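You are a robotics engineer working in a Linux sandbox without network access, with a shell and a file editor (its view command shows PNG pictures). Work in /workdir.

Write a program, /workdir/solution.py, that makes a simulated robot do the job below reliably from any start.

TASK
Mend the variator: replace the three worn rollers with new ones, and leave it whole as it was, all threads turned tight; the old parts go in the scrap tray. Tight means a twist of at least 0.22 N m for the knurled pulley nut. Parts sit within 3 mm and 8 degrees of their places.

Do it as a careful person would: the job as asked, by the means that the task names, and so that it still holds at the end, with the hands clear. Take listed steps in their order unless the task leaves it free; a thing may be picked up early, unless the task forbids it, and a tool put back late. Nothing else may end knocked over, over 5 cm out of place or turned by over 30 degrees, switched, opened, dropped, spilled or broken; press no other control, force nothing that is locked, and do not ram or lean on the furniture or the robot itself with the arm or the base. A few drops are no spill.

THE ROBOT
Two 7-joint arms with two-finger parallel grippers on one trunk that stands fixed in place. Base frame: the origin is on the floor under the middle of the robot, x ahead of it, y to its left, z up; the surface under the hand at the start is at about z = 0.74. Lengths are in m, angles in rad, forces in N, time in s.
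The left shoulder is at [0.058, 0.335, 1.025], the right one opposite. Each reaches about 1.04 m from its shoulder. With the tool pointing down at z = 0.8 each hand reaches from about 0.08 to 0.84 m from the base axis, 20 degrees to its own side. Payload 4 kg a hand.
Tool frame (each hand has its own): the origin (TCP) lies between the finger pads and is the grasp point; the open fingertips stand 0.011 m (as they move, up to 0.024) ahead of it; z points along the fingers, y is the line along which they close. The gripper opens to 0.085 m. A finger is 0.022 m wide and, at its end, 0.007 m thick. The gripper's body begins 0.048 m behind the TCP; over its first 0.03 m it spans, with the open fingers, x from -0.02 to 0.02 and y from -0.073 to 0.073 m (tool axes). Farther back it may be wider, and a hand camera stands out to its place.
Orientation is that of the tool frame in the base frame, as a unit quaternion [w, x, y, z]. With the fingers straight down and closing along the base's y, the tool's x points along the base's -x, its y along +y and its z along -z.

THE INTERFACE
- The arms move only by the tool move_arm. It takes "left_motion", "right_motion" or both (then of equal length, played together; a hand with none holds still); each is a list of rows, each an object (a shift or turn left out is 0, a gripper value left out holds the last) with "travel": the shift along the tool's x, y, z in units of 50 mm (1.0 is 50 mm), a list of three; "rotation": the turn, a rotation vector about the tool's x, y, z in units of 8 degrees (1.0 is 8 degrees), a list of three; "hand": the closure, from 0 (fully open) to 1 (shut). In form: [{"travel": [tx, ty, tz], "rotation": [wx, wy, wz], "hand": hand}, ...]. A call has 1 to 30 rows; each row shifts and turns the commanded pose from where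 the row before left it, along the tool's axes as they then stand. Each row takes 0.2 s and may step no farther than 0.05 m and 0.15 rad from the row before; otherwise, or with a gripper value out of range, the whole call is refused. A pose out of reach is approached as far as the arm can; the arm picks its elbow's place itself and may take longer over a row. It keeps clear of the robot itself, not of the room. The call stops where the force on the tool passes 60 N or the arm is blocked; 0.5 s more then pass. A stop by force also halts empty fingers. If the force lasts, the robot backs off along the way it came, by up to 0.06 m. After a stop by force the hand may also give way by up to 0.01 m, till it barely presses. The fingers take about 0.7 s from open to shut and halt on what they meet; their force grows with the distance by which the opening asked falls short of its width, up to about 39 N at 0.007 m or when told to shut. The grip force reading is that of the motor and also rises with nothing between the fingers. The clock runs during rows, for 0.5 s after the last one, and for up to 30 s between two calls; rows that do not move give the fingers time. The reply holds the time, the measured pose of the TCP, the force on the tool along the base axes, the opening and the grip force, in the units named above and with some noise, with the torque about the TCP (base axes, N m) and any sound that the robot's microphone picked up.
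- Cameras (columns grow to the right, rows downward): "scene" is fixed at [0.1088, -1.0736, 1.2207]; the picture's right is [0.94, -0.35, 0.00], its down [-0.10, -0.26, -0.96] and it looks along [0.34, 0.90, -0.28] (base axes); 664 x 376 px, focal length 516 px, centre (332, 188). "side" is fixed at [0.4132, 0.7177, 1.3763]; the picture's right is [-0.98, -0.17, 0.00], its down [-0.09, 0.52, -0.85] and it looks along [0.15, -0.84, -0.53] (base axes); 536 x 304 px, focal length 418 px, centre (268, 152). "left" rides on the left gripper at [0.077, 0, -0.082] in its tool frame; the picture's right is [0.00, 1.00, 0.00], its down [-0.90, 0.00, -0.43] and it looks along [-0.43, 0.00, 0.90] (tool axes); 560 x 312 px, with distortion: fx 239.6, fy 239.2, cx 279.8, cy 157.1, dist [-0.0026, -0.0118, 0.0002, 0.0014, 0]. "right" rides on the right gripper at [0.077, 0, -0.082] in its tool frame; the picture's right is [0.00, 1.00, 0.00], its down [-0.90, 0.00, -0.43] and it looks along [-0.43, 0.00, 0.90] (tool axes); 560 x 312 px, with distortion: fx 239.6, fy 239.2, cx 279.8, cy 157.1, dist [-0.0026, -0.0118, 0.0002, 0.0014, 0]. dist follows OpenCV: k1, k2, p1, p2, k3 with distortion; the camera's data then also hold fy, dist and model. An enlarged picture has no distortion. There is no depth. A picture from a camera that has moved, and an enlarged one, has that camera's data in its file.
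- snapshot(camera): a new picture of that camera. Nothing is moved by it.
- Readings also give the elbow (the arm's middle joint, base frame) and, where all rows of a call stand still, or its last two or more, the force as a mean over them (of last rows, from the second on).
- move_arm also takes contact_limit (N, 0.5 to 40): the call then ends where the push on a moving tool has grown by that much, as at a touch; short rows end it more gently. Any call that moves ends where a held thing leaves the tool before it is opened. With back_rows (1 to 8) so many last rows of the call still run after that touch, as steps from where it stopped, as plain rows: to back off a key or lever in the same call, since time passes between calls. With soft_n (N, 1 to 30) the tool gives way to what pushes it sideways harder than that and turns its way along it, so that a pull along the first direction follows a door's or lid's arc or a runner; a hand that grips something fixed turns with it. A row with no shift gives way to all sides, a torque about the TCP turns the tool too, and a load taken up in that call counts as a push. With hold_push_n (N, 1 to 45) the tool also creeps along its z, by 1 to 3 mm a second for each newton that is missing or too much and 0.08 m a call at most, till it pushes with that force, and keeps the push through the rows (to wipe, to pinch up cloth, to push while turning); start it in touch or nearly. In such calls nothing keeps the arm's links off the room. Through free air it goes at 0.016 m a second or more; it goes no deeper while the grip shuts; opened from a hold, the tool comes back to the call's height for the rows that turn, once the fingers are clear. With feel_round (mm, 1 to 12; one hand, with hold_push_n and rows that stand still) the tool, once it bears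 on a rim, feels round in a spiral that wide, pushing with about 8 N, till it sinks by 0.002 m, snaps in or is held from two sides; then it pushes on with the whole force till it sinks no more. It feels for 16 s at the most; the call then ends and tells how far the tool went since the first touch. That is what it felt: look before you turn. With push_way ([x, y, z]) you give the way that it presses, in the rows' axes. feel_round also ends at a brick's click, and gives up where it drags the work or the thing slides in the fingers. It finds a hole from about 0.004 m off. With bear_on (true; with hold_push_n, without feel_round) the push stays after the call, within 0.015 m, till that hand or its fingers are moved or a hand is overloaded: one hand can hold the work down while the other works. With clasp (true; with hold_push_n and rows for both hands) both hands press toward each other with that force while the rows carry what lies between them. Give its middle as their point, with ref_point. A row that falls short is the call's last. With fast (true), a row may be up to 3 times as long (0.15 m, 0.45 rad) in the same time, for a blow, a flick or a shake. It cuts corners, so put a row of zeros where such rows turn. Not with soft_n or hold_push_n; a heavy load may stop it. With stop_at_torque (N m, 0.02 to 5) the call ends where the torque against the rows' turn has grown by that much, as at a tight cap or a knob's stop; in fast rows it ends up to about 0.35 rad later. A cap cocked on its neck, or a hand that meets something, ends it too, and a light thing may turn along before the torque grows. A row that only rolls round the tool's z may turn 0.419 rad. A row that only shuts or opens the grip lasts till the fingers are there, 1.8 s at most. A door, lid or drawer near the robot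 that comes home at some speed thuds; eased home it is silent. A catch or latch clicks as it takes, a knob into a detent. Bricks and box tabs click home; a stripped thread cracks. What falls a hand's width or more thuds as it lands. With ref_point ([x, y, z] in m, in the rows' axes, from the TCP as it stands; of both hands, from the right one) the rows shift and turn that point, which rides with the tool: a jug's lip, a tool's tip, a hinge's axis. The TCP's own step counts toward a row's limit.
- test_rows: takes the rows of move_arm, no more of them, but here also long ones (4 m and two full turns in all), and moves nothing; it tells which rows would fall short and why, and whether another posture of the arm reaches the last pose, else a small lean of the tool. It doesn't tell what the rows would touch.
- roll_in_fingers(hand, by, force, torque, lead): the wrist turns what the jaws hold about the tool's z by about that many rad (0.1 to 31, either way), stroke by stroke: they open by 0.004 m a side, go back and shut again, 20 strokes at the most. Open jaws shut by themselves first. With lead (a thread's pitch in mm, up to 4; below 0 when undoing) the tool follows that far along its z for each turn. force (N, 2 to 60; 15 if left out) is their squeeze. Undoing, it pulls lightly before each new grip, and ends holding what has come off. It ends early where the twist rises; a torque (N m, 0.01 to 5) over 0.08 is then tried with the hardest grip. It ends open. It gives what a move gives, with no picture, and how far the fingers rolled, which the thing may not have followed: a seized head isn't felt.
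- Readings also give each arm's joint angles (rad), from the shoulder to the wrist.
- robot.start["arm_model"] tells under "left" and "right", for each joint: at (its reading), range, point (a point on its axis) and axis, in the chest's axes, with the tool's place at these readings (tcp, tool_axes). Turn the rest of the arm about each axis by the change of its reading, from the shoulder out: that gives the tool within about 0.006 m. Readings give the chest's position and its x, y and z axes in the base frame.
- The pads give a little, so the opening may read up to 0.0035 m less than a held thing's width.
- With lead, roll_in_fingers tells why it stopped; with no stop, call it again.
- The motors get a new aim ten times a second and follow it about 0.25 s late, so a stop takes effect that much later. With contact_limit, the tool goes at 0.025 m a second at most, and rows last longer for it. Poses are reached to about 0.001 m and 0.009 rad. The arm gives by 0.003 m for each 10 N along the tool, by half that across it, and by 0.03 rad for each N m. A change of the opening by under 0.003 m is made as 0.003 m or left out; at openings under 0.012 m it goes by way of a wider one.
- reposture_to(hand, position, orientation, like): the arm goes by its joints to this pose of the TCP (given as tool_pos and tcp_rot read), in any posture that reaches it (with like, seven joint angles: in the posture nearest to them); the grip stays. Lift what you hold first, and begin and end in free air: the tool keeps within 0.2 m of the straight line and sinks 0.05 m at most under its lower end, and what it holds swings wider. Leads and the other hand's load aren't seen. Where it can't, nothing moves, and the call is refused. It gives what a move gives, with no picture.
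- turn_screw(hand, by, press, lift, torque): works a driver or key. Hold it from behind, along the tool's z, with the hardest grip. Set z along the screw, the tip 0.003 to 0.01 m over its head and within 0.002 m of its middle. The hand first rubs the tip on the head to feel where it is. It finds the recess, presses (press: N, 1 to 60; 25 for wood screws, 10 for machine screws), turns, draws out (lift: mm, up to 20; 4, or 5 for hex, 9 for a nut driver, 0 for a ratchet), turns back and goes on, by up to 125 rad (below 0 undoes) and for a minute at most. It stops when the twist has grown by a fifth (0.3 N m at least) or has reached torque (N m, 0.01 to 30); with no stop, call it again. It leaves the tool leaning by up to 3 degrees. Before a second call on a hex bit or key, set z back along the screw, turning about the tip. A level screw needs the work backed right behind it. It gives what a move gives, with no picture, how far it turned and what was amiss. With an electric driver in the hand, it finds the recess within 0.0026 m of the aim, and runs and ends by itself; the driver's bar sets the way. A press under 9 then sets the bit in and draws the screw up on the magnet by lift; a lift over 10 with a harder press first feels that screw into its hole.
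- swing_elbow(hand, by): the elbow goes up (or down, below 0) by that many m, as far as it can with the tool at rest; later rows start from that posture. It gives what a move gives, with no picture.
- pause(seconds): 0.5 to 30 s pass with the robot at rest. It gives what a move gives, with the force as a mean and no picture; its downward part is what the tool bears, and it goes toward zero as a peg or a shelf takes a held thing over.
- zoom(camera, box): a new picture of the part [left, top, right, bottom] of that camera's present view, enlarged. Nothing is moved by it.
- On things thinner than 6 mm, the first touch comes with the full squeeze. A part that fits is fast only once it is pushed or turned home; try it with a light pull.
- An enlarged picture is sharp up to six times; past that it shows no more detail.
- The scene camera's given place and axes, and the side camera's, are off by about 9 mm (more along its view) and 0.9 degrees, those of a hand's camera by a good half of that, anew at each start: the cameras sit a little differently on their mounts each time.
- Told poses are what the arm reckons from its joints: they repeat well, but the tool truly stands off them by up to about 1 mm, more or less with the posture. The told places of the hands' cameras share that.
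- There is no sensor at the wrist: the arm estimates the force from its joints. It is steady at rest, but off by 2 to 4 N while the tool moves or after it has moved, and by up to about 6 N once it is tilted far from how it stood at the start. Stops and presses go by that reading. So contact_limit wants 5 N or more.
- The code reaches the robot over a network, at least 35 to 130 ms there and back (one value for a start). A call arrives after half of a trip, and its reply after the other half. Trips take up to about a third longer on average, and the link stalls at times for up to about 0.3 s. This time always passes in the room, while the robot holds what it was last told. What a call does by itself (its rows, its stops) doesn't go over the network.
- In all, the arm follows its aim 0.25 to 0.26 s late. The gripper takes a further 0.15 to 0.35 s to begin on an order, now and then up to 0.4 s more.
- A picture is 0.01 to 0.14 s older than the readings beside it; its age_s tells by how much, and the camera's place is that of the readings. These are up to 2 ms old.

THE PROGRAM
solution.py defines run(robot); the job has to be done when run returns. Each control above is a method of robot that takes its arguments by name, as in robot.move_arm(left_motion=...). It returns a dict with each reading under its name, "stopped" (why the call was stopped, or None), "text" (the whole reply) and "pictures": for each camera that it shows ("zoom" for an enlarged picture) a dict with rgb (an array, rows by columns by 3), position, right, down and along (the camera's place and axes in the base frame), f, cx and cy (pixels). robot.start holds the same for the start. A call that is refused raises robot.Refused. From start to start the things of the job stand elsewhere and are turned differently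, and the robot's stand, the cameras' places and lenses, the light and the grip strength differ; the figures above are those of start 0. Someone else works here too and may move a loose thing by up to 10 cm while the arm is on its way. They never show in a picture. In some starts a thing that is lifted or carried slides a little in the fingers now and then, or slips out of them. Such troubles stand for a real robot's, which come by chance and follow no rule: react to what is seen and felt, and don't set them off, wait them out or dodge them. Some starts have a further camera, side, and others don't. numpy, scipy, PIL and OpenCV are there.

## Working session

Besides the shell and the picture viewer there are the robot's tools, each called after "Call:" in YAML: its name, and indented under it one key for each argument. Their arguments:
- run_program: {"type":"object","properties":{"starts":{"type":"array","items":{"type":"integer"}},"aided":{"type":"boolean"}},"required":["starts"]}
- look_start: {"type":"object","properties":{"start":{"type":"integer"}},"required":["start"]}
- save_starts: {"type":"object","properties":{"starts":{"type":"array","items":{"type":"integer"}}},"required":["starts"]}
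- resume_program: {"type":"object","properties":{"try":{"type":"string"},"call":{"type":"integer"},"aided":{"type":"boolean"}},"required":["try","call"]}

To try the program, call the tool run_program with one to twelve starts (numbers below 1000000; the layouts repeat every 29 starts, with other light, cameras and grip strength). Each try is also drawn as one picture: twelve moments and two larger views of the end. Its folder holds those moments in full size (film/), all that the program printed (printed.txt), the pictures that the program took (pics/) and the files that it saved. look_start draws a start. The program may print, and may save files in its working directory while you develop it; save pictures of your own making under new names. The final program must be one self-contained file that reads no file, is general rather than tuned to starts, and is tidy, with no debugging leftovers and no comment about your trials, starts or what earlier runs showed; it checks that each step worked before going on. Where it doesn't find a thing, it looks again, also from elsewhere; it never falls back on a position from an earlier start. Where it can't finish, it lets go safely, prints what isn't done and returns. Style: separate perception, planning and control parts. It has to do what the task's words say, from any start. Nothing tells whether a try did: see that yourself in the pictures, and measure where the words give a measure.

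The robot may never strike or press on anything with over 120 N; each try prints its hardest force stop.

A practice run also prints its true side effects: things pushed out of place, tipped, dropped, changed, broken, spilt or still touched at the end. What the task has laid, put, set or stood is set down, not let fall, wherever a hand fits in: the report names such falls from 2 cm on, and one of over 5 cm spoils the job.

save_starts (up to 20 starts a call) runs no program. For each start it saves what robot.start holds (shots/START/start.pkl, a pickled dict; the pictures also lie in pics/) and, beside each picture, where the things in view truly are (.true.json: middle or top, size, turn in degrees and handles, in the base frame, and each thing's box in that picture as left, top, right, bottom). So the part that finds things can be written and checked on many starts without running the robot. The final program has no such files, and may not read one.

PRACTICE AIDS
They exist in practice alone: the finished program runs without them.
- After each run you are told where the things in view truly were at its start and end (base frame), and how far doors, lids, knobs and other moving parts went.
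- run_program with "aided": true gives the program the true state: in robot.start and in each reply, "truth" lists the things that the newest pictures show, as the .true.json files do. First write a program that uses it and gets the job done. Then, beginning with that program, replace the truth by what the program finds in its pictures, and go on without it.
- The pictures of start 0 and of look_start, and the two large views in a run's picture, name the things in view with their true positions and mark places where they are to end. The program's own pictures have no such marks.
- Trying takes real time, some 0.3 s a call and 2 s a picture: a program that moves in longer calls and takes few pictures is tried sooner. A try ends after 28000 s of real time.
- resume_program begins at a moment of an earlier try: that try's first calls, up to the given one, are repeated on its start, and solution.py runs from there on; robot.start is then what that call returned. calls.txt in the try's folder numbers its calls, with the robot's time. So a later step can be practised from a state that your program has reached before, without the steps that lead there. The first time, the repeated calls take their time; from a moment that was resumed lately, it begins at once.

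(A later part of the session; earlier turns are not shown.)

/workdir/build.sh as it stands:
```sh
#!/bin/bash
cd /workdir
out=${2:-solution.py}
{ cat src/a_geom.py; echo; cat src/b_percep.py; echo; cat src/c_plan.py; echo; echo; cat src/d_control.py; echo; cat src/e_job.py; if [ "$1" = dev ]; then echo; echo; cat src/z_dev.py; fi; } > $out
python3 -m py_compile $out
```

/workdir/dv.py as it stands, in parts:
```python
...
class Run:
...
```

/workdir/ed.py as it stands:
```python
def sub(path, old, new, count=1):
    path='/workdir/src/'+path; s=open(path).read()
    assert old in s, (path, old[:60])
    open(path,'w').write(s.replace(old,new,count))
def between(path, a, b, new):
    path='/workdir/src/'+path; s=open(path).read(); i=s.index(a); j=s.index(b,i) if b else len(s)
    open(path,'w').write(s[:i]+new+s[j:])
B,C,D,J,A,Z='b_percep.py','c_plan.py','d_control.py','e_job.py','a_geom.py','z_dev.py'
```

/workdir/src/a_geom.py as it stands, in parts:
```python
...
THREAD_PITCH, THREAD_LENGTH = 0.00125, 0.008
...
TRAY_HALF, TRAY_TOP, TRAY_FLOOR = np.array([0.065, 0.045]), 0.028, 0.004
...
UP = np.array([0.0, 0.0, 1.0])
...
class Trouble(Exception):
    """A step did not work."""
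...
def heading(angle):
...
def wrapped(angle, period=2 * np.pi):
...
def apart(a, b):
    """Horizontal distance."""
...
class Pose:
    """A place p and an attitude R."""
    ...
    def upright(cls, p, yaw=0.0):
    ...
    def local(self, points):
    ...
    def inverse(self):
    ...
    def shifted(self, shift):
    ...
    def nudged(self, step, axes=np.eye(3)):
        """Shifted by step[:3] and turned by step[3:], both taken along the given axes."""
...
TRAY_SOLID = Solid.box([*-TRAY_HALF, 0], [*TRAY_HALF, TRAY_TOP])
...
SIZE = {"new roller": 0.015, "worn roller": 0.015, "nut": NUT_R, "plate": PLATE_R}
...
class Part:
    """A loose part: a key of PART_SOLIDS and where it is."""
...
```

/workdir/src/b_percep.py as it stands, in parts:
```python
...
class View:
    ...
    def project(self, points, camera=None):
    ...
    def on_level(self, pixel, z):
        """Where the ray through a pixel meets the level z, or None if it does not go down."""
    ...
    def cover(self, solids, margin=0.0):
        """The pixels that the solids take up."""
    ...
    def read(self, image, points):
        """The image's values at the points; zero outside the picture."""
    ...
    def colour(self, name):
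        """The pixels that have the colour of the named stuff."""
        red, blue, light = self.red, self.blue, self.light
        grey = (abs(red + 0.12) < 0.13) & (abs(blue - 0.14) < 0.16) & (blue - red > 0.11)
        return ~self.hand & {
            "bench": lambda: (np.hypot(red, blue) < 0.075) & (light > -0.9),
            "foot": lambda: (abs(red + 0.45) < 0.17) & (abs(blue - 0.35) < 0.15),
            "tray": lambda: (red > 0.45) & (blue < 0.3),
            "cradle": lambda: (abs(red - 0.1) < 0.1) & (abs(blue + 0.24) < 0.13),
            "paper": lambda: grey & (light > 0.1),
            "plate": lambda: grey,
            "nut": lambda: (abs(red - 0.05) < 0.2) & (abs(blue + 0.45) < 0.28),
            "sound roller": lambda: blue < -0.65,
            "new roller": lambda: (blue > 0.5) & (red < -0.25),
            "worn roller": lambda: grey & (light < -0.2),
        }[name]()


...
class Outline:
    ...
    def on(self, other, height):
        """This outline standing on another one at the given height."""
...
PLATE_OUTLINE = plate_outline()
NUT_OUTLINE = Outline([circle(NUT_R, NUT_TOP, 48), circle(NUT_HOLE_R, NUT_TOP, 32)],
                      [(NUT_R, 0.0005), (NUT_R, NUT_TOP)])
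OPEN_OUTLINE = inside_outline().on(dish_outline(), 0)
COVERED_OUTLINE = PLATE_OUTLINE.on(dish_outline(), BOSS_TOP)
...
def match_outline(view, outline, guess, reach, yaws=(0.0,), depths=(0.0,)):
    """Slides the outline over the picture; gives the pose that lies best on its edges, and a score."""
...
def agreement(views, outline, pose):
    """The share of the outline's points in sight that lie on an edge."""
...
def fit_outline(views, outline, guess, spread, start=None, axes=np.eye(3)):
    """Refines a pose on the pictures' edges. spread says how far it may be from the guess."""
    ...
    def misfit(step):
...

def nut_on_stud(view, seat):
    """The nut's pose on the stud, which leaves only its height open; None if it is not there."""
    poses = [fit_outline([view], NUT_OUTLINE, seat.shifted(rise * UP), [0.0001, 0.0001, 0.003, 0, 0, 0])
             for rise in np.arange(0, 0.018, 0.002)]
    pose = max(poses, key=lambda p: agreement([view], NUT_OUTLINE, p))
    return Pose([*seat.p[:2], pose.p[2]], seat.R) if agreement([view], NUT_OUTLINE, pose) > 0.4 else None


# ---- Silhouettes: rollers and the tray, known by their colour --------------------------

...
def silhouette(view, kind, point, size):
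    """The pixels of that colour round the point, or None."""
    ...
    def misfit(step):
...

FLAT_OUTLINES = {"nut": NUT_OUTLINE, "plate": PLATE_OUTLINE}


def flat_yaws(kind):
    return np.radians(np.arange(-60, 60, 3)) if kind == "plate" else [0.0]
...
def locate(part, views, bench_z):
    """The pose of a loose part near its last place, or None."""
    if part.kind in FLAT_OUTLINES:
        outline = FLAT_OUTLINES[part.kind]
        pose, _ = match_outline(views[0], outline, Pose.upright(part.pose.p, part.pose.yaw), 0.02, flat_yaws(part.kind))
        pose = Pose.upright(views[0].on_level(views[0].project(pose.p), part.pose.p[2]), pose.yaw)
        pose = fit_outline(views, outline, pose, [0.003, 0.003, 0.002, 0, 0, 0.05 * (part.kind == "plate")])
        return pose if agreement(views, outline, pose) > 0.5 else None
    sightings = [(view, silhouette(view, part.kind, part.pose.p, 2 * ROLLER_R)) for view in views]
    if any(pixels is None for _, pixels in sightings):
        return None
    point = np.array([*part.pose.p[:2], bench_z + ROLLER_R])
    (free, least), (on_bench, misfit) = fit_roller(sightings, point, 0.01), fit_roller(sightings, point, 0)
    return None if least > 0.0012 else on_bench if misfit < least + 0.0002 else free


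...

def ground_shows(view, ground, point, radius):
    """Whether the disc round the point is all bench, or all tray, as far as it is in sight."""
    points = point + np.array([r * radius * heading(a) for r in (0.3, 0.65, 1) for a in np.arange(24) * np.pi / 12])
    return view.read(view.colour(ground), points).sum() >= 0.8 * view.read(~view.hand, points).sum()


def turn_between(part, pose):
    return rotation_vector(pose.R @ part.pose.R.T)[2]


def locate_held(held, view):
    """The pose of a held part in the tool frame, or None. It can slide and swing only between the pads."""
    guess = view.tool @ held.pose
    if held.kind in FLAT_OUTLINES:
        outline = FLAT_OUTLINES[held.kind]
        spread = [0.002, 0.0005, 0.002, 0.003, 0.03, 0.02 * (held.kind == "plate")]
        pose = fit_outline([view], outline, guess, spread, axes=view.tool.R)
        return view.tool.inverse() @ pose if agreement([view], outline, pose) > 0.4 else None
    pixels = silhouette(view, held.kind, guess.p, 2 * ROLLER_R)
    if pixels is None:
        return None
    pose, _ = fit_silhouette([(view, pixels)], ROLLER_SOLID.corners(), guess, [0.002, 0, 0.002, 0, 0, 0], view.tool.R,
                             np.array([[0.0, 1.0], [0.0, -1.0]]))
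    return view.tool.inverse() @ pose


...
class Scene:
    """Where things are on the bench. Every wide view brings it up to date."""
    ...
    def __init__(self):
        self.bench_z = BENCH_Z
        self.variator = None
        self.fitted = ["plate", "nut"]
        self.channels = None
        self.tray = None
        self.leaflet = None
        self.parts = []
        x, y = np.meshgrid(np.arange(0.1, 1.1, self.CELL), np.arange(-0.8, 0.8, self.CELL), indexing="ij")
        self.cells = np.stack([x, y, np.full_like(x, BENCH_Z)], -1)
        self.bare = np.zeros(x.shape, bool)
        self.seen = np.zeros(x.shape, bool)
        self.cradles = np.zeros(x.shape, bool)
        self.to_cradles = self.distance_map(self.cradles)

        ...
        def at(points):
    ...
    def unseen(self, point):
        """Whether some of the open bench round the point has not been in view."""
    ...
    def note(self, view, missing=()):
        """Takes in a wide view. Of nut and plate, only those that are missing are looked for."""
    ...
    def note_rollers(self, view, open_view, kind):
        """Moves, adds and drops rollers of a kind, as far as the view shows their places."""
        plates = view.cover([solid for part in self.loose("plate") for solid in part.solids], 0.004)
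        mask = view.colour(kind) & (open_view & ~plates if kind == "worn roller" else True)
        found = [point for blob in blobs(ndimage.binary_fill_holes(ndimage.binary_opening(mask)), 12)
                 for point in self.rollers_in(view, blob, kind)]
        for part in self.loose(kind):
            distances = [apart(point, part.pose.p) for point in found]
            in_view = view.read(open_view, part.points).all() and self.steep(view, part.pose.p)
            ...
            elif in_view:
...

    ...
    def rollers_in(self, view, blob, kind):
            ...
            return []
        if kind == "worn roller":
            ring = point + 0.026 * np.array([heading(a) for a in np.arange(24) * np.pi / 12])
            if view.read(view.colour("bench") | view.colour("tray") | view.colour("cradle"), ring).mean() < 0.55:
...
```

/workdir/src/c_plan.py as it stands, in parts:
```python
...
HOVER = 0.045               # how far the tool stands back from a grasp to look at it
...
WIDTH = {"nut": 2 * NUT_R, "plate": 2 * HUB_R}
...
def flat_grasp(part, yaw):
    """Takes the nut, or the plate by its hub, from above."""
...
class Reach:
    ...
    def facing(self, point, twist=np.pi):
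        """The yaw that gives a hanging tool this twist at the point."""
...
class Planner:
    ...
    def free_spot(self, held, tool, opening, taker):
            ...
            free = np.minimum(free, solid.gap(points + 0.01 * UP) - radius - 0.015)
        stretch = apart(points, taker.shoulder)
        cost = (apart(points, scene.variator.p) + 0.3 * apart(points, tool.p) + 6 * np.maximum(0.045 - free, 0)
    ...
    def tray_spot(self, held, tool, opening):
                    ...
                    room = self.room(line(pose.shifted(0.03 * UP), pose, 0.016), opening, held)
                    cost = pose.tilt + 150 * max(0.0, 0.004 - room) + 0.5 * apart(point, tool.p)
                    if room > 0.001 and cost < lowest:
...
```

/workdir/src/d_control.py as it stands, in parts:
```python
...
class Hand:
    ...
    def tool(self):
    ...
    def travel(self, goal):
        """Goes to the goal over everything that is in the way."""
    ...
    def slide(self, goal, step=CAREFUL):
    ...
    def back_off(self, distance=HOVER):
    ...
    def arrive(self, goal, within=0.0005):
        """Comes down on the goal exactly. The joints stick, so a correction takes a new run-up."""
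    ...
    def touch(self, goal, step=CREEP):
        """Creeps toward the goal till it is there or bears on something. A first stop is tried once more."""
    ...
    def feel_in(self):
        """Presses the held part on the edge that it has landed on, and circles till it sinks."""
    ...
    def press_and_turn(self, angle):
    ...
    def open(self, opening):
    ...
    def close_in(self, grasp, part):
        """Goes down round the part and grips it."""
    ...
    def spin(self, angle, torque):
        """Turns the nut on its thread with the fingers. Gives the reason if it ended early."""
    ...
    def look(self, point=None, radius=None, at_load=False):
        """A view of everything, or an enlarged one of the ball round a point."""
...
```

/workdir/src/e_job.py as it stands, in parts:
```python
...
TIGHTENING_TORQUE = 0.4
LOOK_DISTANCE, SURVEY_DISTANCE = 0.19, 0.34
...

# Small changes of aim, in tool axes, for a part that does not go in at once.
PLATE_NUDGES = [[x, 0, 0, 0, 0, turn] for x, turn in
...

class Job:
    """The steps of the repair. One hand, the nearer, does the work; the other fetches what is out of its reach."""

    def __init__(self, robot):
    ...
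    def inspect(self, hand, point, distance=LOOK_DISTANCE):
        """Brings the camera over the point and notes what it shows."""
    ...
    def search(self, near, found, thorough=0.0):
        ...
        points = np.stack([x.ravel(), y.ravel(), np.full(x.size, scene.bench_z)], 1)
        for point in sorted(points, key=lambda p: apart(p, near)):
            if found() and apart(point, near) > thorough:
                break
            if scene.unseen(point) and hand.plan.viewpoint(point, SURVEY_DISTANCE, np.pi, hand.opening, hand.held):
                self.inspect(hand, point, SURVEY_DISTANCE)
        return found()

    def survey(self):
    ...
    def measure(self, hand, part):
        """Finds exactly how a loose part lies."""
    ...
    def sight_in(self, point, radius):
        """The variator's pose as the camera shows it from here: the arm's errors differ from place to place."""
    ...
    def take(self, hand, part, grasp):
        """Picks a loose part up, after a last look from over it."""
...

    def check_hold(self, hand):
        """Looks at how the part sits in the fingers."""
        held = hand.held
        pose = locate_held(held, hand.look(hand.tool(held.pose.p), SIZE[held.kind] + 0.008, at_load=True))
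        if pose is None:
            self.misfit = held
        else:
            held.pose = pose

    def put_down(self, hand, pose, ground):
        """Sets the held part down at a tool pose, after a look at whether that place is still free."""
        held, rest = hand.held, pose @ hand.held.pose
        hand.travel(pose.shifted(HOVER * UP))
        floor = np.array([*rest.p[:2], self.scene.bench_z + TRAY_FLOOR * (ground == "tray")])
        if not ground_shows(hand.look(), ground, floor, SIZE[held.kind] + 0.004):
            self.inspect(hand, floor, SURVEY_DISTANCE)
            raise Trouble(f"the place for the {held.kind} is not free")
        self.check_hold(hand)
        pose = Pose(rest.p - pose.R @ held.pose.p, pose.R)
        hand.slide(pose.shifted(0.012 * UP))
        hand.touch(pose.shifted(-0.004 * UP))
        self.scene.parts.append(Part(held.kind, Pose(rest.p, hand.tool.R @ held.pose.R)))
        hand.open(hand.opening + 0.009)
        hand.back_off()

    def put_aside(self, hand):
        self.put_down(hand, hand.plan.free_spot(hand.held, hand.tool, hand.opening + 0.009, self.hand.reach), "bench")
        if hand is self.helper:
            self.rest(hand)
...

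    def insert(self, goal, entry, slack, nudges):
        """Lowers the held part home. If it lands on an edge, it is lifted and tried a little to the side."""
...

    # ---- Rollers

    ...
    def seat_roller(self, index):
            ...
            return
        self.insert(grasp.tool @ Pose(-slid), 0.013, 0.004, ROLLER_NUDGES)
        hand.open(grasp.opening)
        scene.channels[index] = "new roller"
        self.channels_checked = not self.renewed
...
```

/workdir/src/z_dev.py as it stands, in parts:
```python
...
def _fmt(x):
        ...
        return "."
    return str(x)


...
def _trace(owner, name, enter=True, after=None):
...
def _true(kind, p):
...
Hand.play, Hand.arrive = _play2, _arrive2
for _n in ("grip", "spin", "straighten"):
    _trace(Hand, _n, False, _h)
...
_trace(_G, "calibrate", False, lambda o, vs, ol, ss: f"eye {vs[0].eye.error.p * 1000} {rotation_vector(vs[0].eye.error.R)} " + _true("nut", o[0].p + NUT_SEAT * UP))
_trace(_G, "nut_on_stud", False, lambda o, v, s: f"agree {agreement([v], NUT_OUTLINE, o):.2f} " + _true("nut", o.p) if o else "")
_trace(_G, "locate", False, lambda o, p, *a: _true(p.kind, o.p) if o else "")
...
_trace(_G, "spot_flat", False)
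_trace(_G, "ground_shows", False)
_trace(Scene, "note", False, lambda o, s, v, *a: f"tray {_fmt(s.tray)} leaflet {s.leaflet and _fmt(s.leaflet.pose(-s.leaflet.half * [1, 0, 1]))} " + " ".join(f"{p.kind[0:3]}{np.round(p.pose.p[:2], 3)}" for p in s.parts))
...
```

View /workdir/m.png

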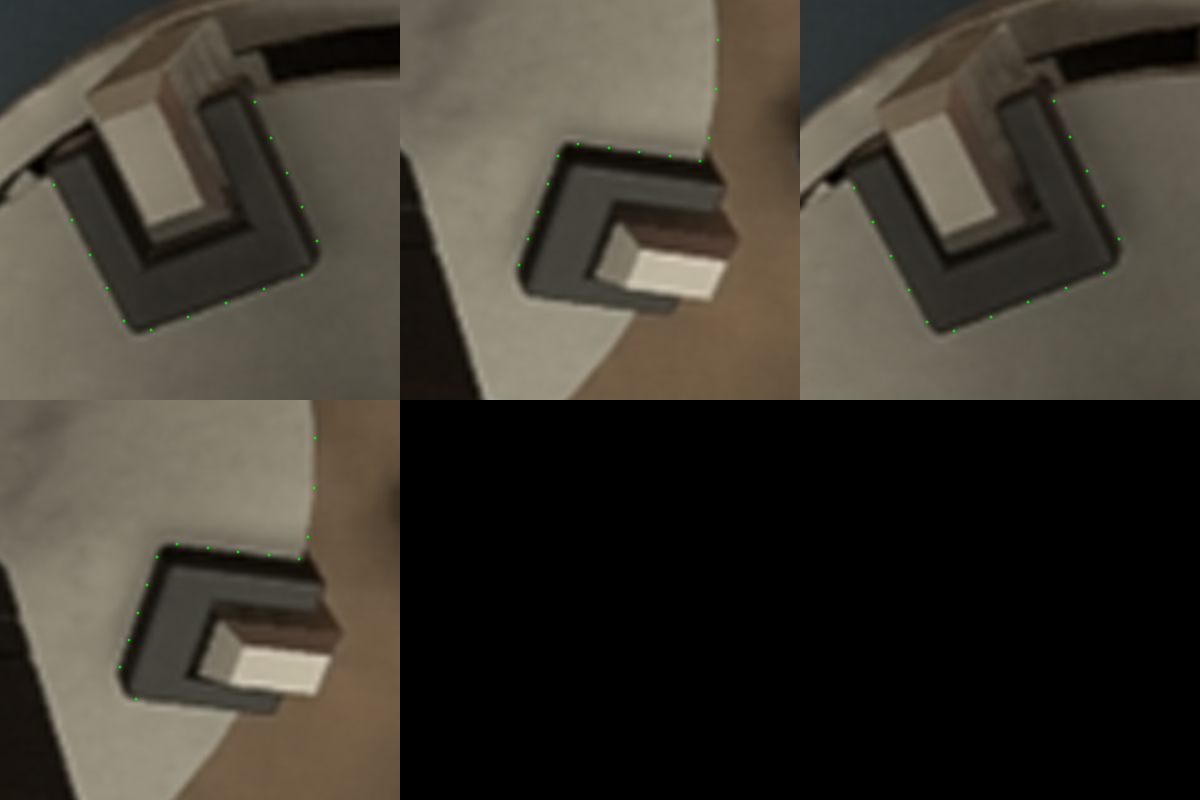

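```bash
cd /workdir; python3 - <<'E'
from ed import *
between(B,'def nut_on_stud(','# ---- Silhouettes','''def on_axis(view, kind, seat):
    """The pose of the nut or the plate on the shaft, where it can only rise and turn; None if it is not there."""
    outline, turn = FLAT_OUTLINES[kind], 0.02 * (kind == "plate")
    poses = [fit_outline([view], outline, seat.shifted(rise * UP), [0.0002, 0.0002, 0.003, 0, 0, turn])
             for rise in np.arange(0, 0.018, 0.002)]
    pose = max(poses, key=lambda p: agreement([view], outline, p))
    return Pose([*seat.p[:2], pose.p[2]], pose.R) if agreement([view], outline, pose) > 0.45 else None


''')
sub(B,'''FLAT_OUTLINES = {"nut": NUT_OUTLINE, "plate": PLATE_OUTLINE}


''','''
''')
sub(B,'''OPEN_OUTLINE = inside''','''FLAT_OUTLINES = {"nut": NUT_OUTLINE, "plate": PLATE_OUTLINE}
OPEN_OUTLINE = inside''')
between(B,'''    if part.kind in FLAT_OUTLINES:
        outline = FLAT_OUTLINES[part.kind]
        pose, _ = match_outline(views[0]''','''    sightings = [(view, silhouette(view, part.kind''','''    if part.kind in FLAT_OUTLINES:
        outline, poses = FLAT_OUTLINES[part.kind], []
        for view in views:
            pose, _ = match_outline(view, outline, Pose.upright(part.pose.p, part.pose.yaw), 0.02, flat_yaws(part.kind))
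            pose = Pose.upright(view.on_level(view.project(pose.p), part.pose.p[2]), pose.yaw)
            poses.append(fit_outline(views, outline, pose, [0.003, 0.003, 0.002, 0, 0, 0.05 * (part.kind == "plate")]))
        pose = max(poses, key=lambda p: agreement(views, outline, p))
        return pose if agreement(views, outline, pose) > 0.7 else None
''')
between(B,'''        outline = FLAT_OUTLINES[held.kind]
        spread = [0.002, 0.0005''','''    pixels = silhouette(view, held.kind, guess.p''','''        outline, axes, poses = FLAT_OUTLINES[held.kind], view.tool.R, []
        yaws = np.linspace(-0.06, 0.06, 9) if held.kind == "plate" else [0.0]
        for swing in (0, -0.12, 0.12):
            start, _ = match_outline(view, outline, guess.nudged(np.array([0, 0, 0, 0, swing, 0]), axes), 0.008, yaws,
                                     np.linspace(-0.006, 0.006, 5))
            start = start.shifted(-axes[:, 1] * view.tool.local(start.p)[1])
            spread = [0.004, 0.0005, 0.004, 0.003, 0.03, 0.02 * (held.kind == "plate")]
            poses.append(fit_outline([view], outline, start, spread, axes=axes))
        pose = max(poses, key=lambda p: agreement([view], outline, p) - 0.3 * p.tilt)
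        return view.tool.inverse() @ pose if agreement([view], outline, pose) > 0.5 else None
''')
between(B,'def ground_shows(','def turn_between','''def looks_free(view, ground, point, radius):
    """Whether the disc round the point is bench, or tray, as far as it is in sight. Deep shadow tells nothing."""
    points = point + np.array([r * radius * heading(a) for r in (0.3, 0.65, 1) for a in np.arange(24) * np.pi / 12])
    other = ~view.hand & ~view.colour(ground) & (np.hypot(view.red, view.blue) > 0.075 + 0.1 * (view.light < -0.5))
    return view.read(other, points).sum() < 10


''')
sub(B,'''        mask = view.colour(kind) & (open_view & ~plates if kind == "worn roller" else True)
''','''        mask = view.colour(kind)
        if kind == "worn roller":
            in_tray = view.cover([TRAY_SOLID.at(self.tray)] if self.tray else [], -0.006)
            mask = (mask | in_tray & view.colour("scrap")) & open_view & ~plates
''')
sub(B,'''            "worn roller": lambda: grey & (light < -0.2),
''','''            "worn roller": lambda: grey & (light < -0.2),
            "scrap": lambda: (abs(red) < 0.3) & (abs(blue - 0.13) < 0.25),
''')
sub(B,'''        if kind == "worn roller":
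            ring =''','''        if kind == "worn roller" and not self.in_tray(point):
            ring =''')
sub(B,'''        self.parts = []
''','''        self.parts = []
        self.shunned = []               # places where setting something down went wrong
''')
sub(C,'''        stretch = apart(points, taker.shoulder)''','''        for point in scene.shunned:
            free = np.minimum(free, apart(points, point) - radius - 0.02)
        stretch = apart(points, taker.shoulder)''')
sub(C,'''cost = pose.tilt + 150 * max(0.0, 0.004 - room) + 0.5 * apart(point, tool.p)''','''cost = (pose.tilt + 150 * max(0.0, 0.004 - room) + 0.5 * apart(point, tool.p)
                            + sum(apart(point, place) < 0.02 for place in self.scene.shunned))''')
between(J,'# Small changes of aim','\n\nclass Job','''PLATE_TURNS = (0.03, -0.06, 0.09, -0.12, 0.15, -0.18)             # to and fro, till the slides find the posts
ROLLER_NUDGES = (0, 0.0008, -0.0008, 0.0016, -0.0016)             # across a channel, till the roller finds it
''')
between(J,'    def check_hold(','    def put_aside(','''    def check_hold(self, hand):
        """Looks at how the part sits in the fingers."""
        held = hand.held
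        pose = locate_held(held, hand.look(hand.tool(held.pose.p), SIZE[held.kind] + 0.008, at_load=True))
        if pose is None:
            self.misfit = held
        else:
            held.pose = pose

    def put_down(self, hand, pose, ground):
        """Sets the held part down at a tool pose, if that place still looks and feels free."""
        held, rest = hand.held, pose @ hand.held.pose
        hand.travel(pose.shifted(HOVER * UP))
        floor = np.array([*rest.p[:2], self.scene.bench_z + TRAY_FLOOR * (ground == "tray")])
        if looks_free(hand.look(), ground, floor, SIZE[held.kind] + 0.004):
            self.check_hold(hand)
            pose = Pose(rest.p - pose.R @ held.pose.p, pose.R)
            hand.slide(pose.shifted(0.03 * UP))
            hand.touch(pose.shifted(-0.003 * UP), 0.0025)
        if hand.tool.p[2] > pose.p[2] + 0.012:
            self.scene.shunned.append(floor)
            self.inspect(hand, floor, SURVEY_DISTANCE)
            raise Trouble(f"the place for the {held.kind} is not free")
        self.scene.parts.append(Part(held.kind, Pose(rest.p, hand.tool.R @ held.pose.R)))
        hand.open(hand.opening + 0.009)
        hand.back_off()

''')
between(J,'    def insert(self','    # ---- Rollers','''    def refuse(self):
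        """Gives up putting the held part in as it is gripped now."""
        self.misfit, self.channels_checked = self.hand.held, False
        raise Trouble(f"the {self.misfit.kind} does not go in")

    # ---- Nut and plate

    def over_axis(self, kind):
        """The grasp on the seated nut or plate."""
        seat = self.scene.seat(kind)
        return flat_grasp(Part(kind, seat), self.hand.reach.facing(seat.p))

    def hover_over(self, kind):
        """Brings the open hand over the nut or the plate on the shaft. Gives that part as it sits."""
        hand, scene = self.hand, self.scene
        grasp, seat = self.over_axis(kind), scene.seat(kind)
        hand.open(grasp.opening)
        hand.travel(grasp.hover)
        pose = on_axis(hand.look(seat.p, SIZE[kind] + 0.018), kind, seat)
        if pose is None:
            scene.fitted.remove(kind)
            raise Trouble(f"the {kind} is not on the shaft")
        return Part(kind, pose)

    def spin_nut(self, nut, angle, torque):
        hand = self.hand
        hand.arrive(flat_grasp(nut, hand.reach.facing(nut.pose.p)).tool)
        return hand.spin(angle, torque)

    def take_off_nut(self):
        hand, scene = self.hand, self.scene
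        if self.nut_seat_z is None:
            hand.travel(self.over_axis("nut").hover)
            scene.variator = self.sight_in(scene.seat("plate").p, 0.075)
            self.nut_seat_z = self.hover_over("nut").pose.p[2]
        for _ in range(8):
            nut = self.hover_over("nut")
            turns_left = max(0.0, (self.nut_seat_z + THREAD_LENGTH - nut.pose.p[2]) / THREAD_PITCH)
            loose = "come off" in self.spin_nut(nut, -min(18.0, 2 * np.pi * (turns_left + 1)), 1.0)
            if (loose or turns_left < 1) and self.lift_nut():
                return
            hand.back_off(0.02)
        raise Trouble("the nut does not come off")

    def lift_nut(self):
        """Grips the nut between the fingers and pulls lightly. Tells whether it came away."""
        hand, scene = self.hand, self.scene
        grip = self.over_axis("nut")
        pose = on_axis(hand.look(scene.seat("nut")(0.012 * UP), 0.035), "nut", scene.seat("nut"))
        hand.grip(Part("nut", pose or scene.seat("nut").shifted((hand.tool.p - grip.tool.p) * UP)), grip.width)
        scene.fitted.remove("nut")
        if hand.touch(hand.tool.shifted(0.02 * UP)):
            scene.fitted.append("nut")
            hand.open(grip.opening)
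        return hand.held is not None

    def take_off_plate(self):
        hand, scene = self.hand, self.scene
        plate = self.hover_over("plate")
        hand.close_in(flat_grasp(plate, hand.reach.facing(plate.pose.p)), plate)
        scene.fitted.remove("plate")
        self.channels_checked = False
        if hand.touch(hand.tool.shifted(0.04 * UP), 0.004):
            scene.fitted.append("plate")
            hand.open(self.over_axis("plate").opening)
            raise Trouble("the plate sticks")

    def take_flat(self, part):
        """Picks the nut or the plate up so that the hand is turned midway when it is put on."""
        hand, seat = self.hand, self.scene.seat(part.kind)
        hand.open(WIDTH[part.kind] + 0.013)
        self.measure(hand, part)
        yaw = hand.reach.facing(part.pose.p)
        if part.kind == "plate":
            yaw = hand.reach.facing(seat.p) + wrapped(part.pose.yaw - seat.yaw, 2 * np.pi / 3)
        self.take(hand, part, flat_grasp(part, yaw))

    def lower_on_shaft(self, rise, entry, shoulder):
        """Lowers the held part from entry toward a rise over its seat, past the edge that holds it over shoulder.

        Gives the tool's pose with the part at that rise.
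        """
        hand, held = self.hand, self.hand.held
        seat = self.scene.seat(held.kind)
        hand.travel(self.over_axis(held.kind).hover)
        self.check_hold(hand)
        if held is self.misfit or held.pose.tilt > 0.15:
            self.refuse()
        yaw = (hand.tool @ held.pose).yaw
        yaw += wrapped(seat.yaw - yaw, 2 * np.pi / 3) * (held.kind == "plate")
        goal = Pose.upright(seat(rise * UP), yaw) @ held.pose.inverse()
        hand.arrive(goal.shifted(entry * UP))
        hand.touch(goal.shifted(-0.002 * UP))
        for _ in range(3):
            if hand.tool.p[2] < goal.p[2] + shoulder:
                return goal
            hand.feel_in()
        self.refuse()

    def seat_plate(self):
        hand, scene = self.hand, self.scene
        goal = self.lower_on_shaft(0, 0.034, 0.012)
        for turn in PLATE_TURNS:
            if hand.tool.p[2] > goal.p[2] + 0.003:
                hand.press_and_turn(turn)
        if hand.tool.p[2] > goal.p[2] + 0.003:
            self.refuse()
        hand.open(self.over_axis("plate").opening)
        scene.fitted.append("plate")
        hand.back_off()
        plate = self.hover_over("plate")
        if plate.pose.p[2] > scene.seat("plate").p[2] + 0.002:
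            scene.fitted.remove("plate")
            scene.parts.append(plate)
            raise Trouble("the plate is not down on its seat")

    def start_nut(self):
        self.lower_on_shaft(THREAD_LENGTH, 0.008, 0.002)
        self.hand.open(self.over_axis("nut").opening)
        self.scene.fitted.append("nut")
        self.hand.back_off(0.02)

    def tighten_nut(self):
        hand, twisted = self.hand, False
        for _ in range(9):
            nut = self.hover_over("nut")
            if twisted and nut.pose.p[2] < self.nut_seat_z + 0.0008:
                self.tight = True
                return
            twisted = "torque" in self.spin_nut(nut, 18, TIGHTENING_TORQUE)
            hand.back_off(0.02)
        raise Trouble("the nut does not run down tight")

''')
between(J,'        self.insert(grasp.tool @ Pose(-slid)','        scene.channels[index] = "new roller"','''        goal = grasp.tool @ Pose(-slid)
        for nudge in ROLLER_NUDGES:
            aim = goal @ Pose([0, nudge, 0])
            hand.arrive(aim.shifted(0.013 * UP))
            hand.touch(aim.shifted(-0.002 * UP))
            if hand.tool.p[2] < goal.p[2] + 0.004:
                break
        else:
            self.refuse()
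        hand.open(grasp.opening)
''')
between(J,'        for point in sorted(points, key=lambda p: apart(p, near)):','        return found()','''        for point in sorted(points, key=lambda p: apart(p, near)):
            if found() and apart(point, near) > thorough:
                break
            if scene.unseen(point) and abs(point[1] - hand.reach.shoulder[1]) < 0.72:
                with suppress(Trouble):
                    self.inspect(hand, point, SURVEY_DISTANCE)
''')
sub(Z,'''_trace(_G, "nut_on_stud", False, lambda o, v, s: f"agree {agreement([v], NUT_OUTLINE, o):.2f} " + _true("nut", o.p) if o else "")''','''_trace(_G, "on_axis", False, lambda o, v, k, s: f"agree {agreement([v], FLAT_OUTLINES[k], o):.2f} " + _true(k, o.p) if o else "")''')
sub(Z,'"ground_shows"','"looks_free"')
sub(Z,'("grip", "spin", "straighten")','("grip", "spin", "straighten", "feel_in", "press_and_turn")')
sub(Z,'''    return str(x)
''','''    return "mask" if isinstance(x, np.ndarray) and x.size > 50 else str(x)
''')
E
./build.sh dev
cat > t5.py <<'E'
from dv import *
import time
for name,ns in (('013_start14',(64,81,304,444,546,587)),('013_start0',(155,168,395)),('015_start14',(87,88,95,105)),('015_start22',(88,89,90))):
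    r=Run(name)
    for n in ns:
        if n not in r.meta or not r.meta[n]['held']: continue
        v=r.view(n); t=time.time(); p=locate_held(v.held,v)
        print(name,n,v.held.kind,v.held.pose.p*1000,None if p is None else ((p.p*1000).round(1),p.R[:2,2].round(3),round((v.tool@p).yaw,3),round(agreement([v],FLAT_OUTLINES[v.held.kind],v.tool@p),2)),round(time.time()-t,1))
r=Run('013_start14'); s=Scene(); s.variator=r.variator; s.bench_z=s.variator.p[2]; s.fitted=[]
for n in (112,129,148):
    if n in r.meta:
        s.note(r.view(n)); print(n,[(p.kind,p.pose.p.round(3)) for p in s.parts if 'worn' in p.kind])
E
python3 t5.py
```

```text
013_start14 64 nut [-1.4898  0.7609 24.5447] (array([-3.3, -0.1, 30.2]), array([0.042, 0.004]), np.float64(-2.614), np.float64(0.9)) 0.1
013_start14 81 plate [-0.4598  0.0799 29.4388] (array([-2.7,  0. , 31.2]), array([-0.003, -0.003]), np.float64(0.567), np.float64(0.99)) 0.4
013_start14 304 plate [ 0.509   0.3868 28.4681] (array([-1.7,  0. , 27.4]), array([ 0.006, -0.001]), np.float64(0.035), np.float64(0.93)) 0.3
013_start14 444 plate [-1.8723  0.0275 28.0032] (array([-2.2, -0. , 33.6]), array([0.019, 0.001]), np.float64(-0.433), np.float64(0.91)) 0.3
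013_start14 546 plate [ 0.0719  0.2817 28.5511] (array([-1.8, -0. , 32.6]), array([0.002, 0.002]), np.float64(0.045), np.float64(0.92)) 0.3
013_start14 587 nut [ 0.072  -0.0537 25.8629] (array([-2.2, -0.1, 25.1]), array([0.008, 0.002]), np.float64(-2.648), np.float64(0.98)) 0.1
013_start0 155 nut [-0.7133  0.5159 25.7046] (array([-1.5, -0. , 26.4]), array([ 0.003, -0.002]), np.float64(-2.611), np.float64(0.98)) 0.1
013_start0 168 plate [-0.3954 -0.1488 27.6176] (array([-2.6,  0. , 27.2]), array([0.03 , 0.007]), np.float64(-0.534), np.float64(0.95)) 0.3
013_start0 395 nut [-0.9039  0.2824 26.0642] (array([-4. , -0. , 25.9]), array([ 0.004, -0.   ]), np.float64(-2.826), np.float64(0.98)) 0.1
015_start14 87 plate [-0.2181  0.277  29.1905] (array([-2.2, -0. , 28.5]), array([-0.01,  0.  ]), np.float64(0.034), np.float64(0.92)) 0.3
015_start14 88 plate [-0.2181  0.277  29.1905] (array([-2.2, -0. , 28.5]), array([-0.01,  0.  ]), np.float64(0.034), np.float64(0.91)) 0.3
015_start14 95 plate [-2.254  -0.0054 28.4743] (array([-2.4,  0. , 28.4]), array([-0.004,  0.003]), np.float64(0.001), np.float64(0.87)) 0.3
015_start14 105 plate [-2.3539  0.0319 28.4829] (array([-2.4,  0. , 28.5]), array([0.002, 0.001]), np.float64(-0.004), np.float64(0.88)) 0.3
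015_start22 88 plate [-0.0069  1.5704 29.36  ] (array([-1.4,  0. , 28.8]), array([ 0.01 , -0.003]), np.float64(-0.018), np.float64(0.87)) 0.3
015_start22 90 plate [-0.0069  1.5704 29.36  ] (array([-1.5, -0.1, 28.9]), array([ 0.029, -0.001]), np.float64(-0.07), np.float64(0.94)) 0.3
112 [('worn roller', array([ 0.669, -0.062,  0.752]))]
129 [('worn roller', array([ 0.669, -0.062,  0.752])), ('worn roller', array([ 0.708, -0.056,  0.752]))]
148 [('worn roller', array([ 0.669, -0.062,  0.752])), ('worn roller', array([ 0.708, -0.056,  0.752])), ('worn roller', array([ 0.695, -0.105,  0.752]))]
```

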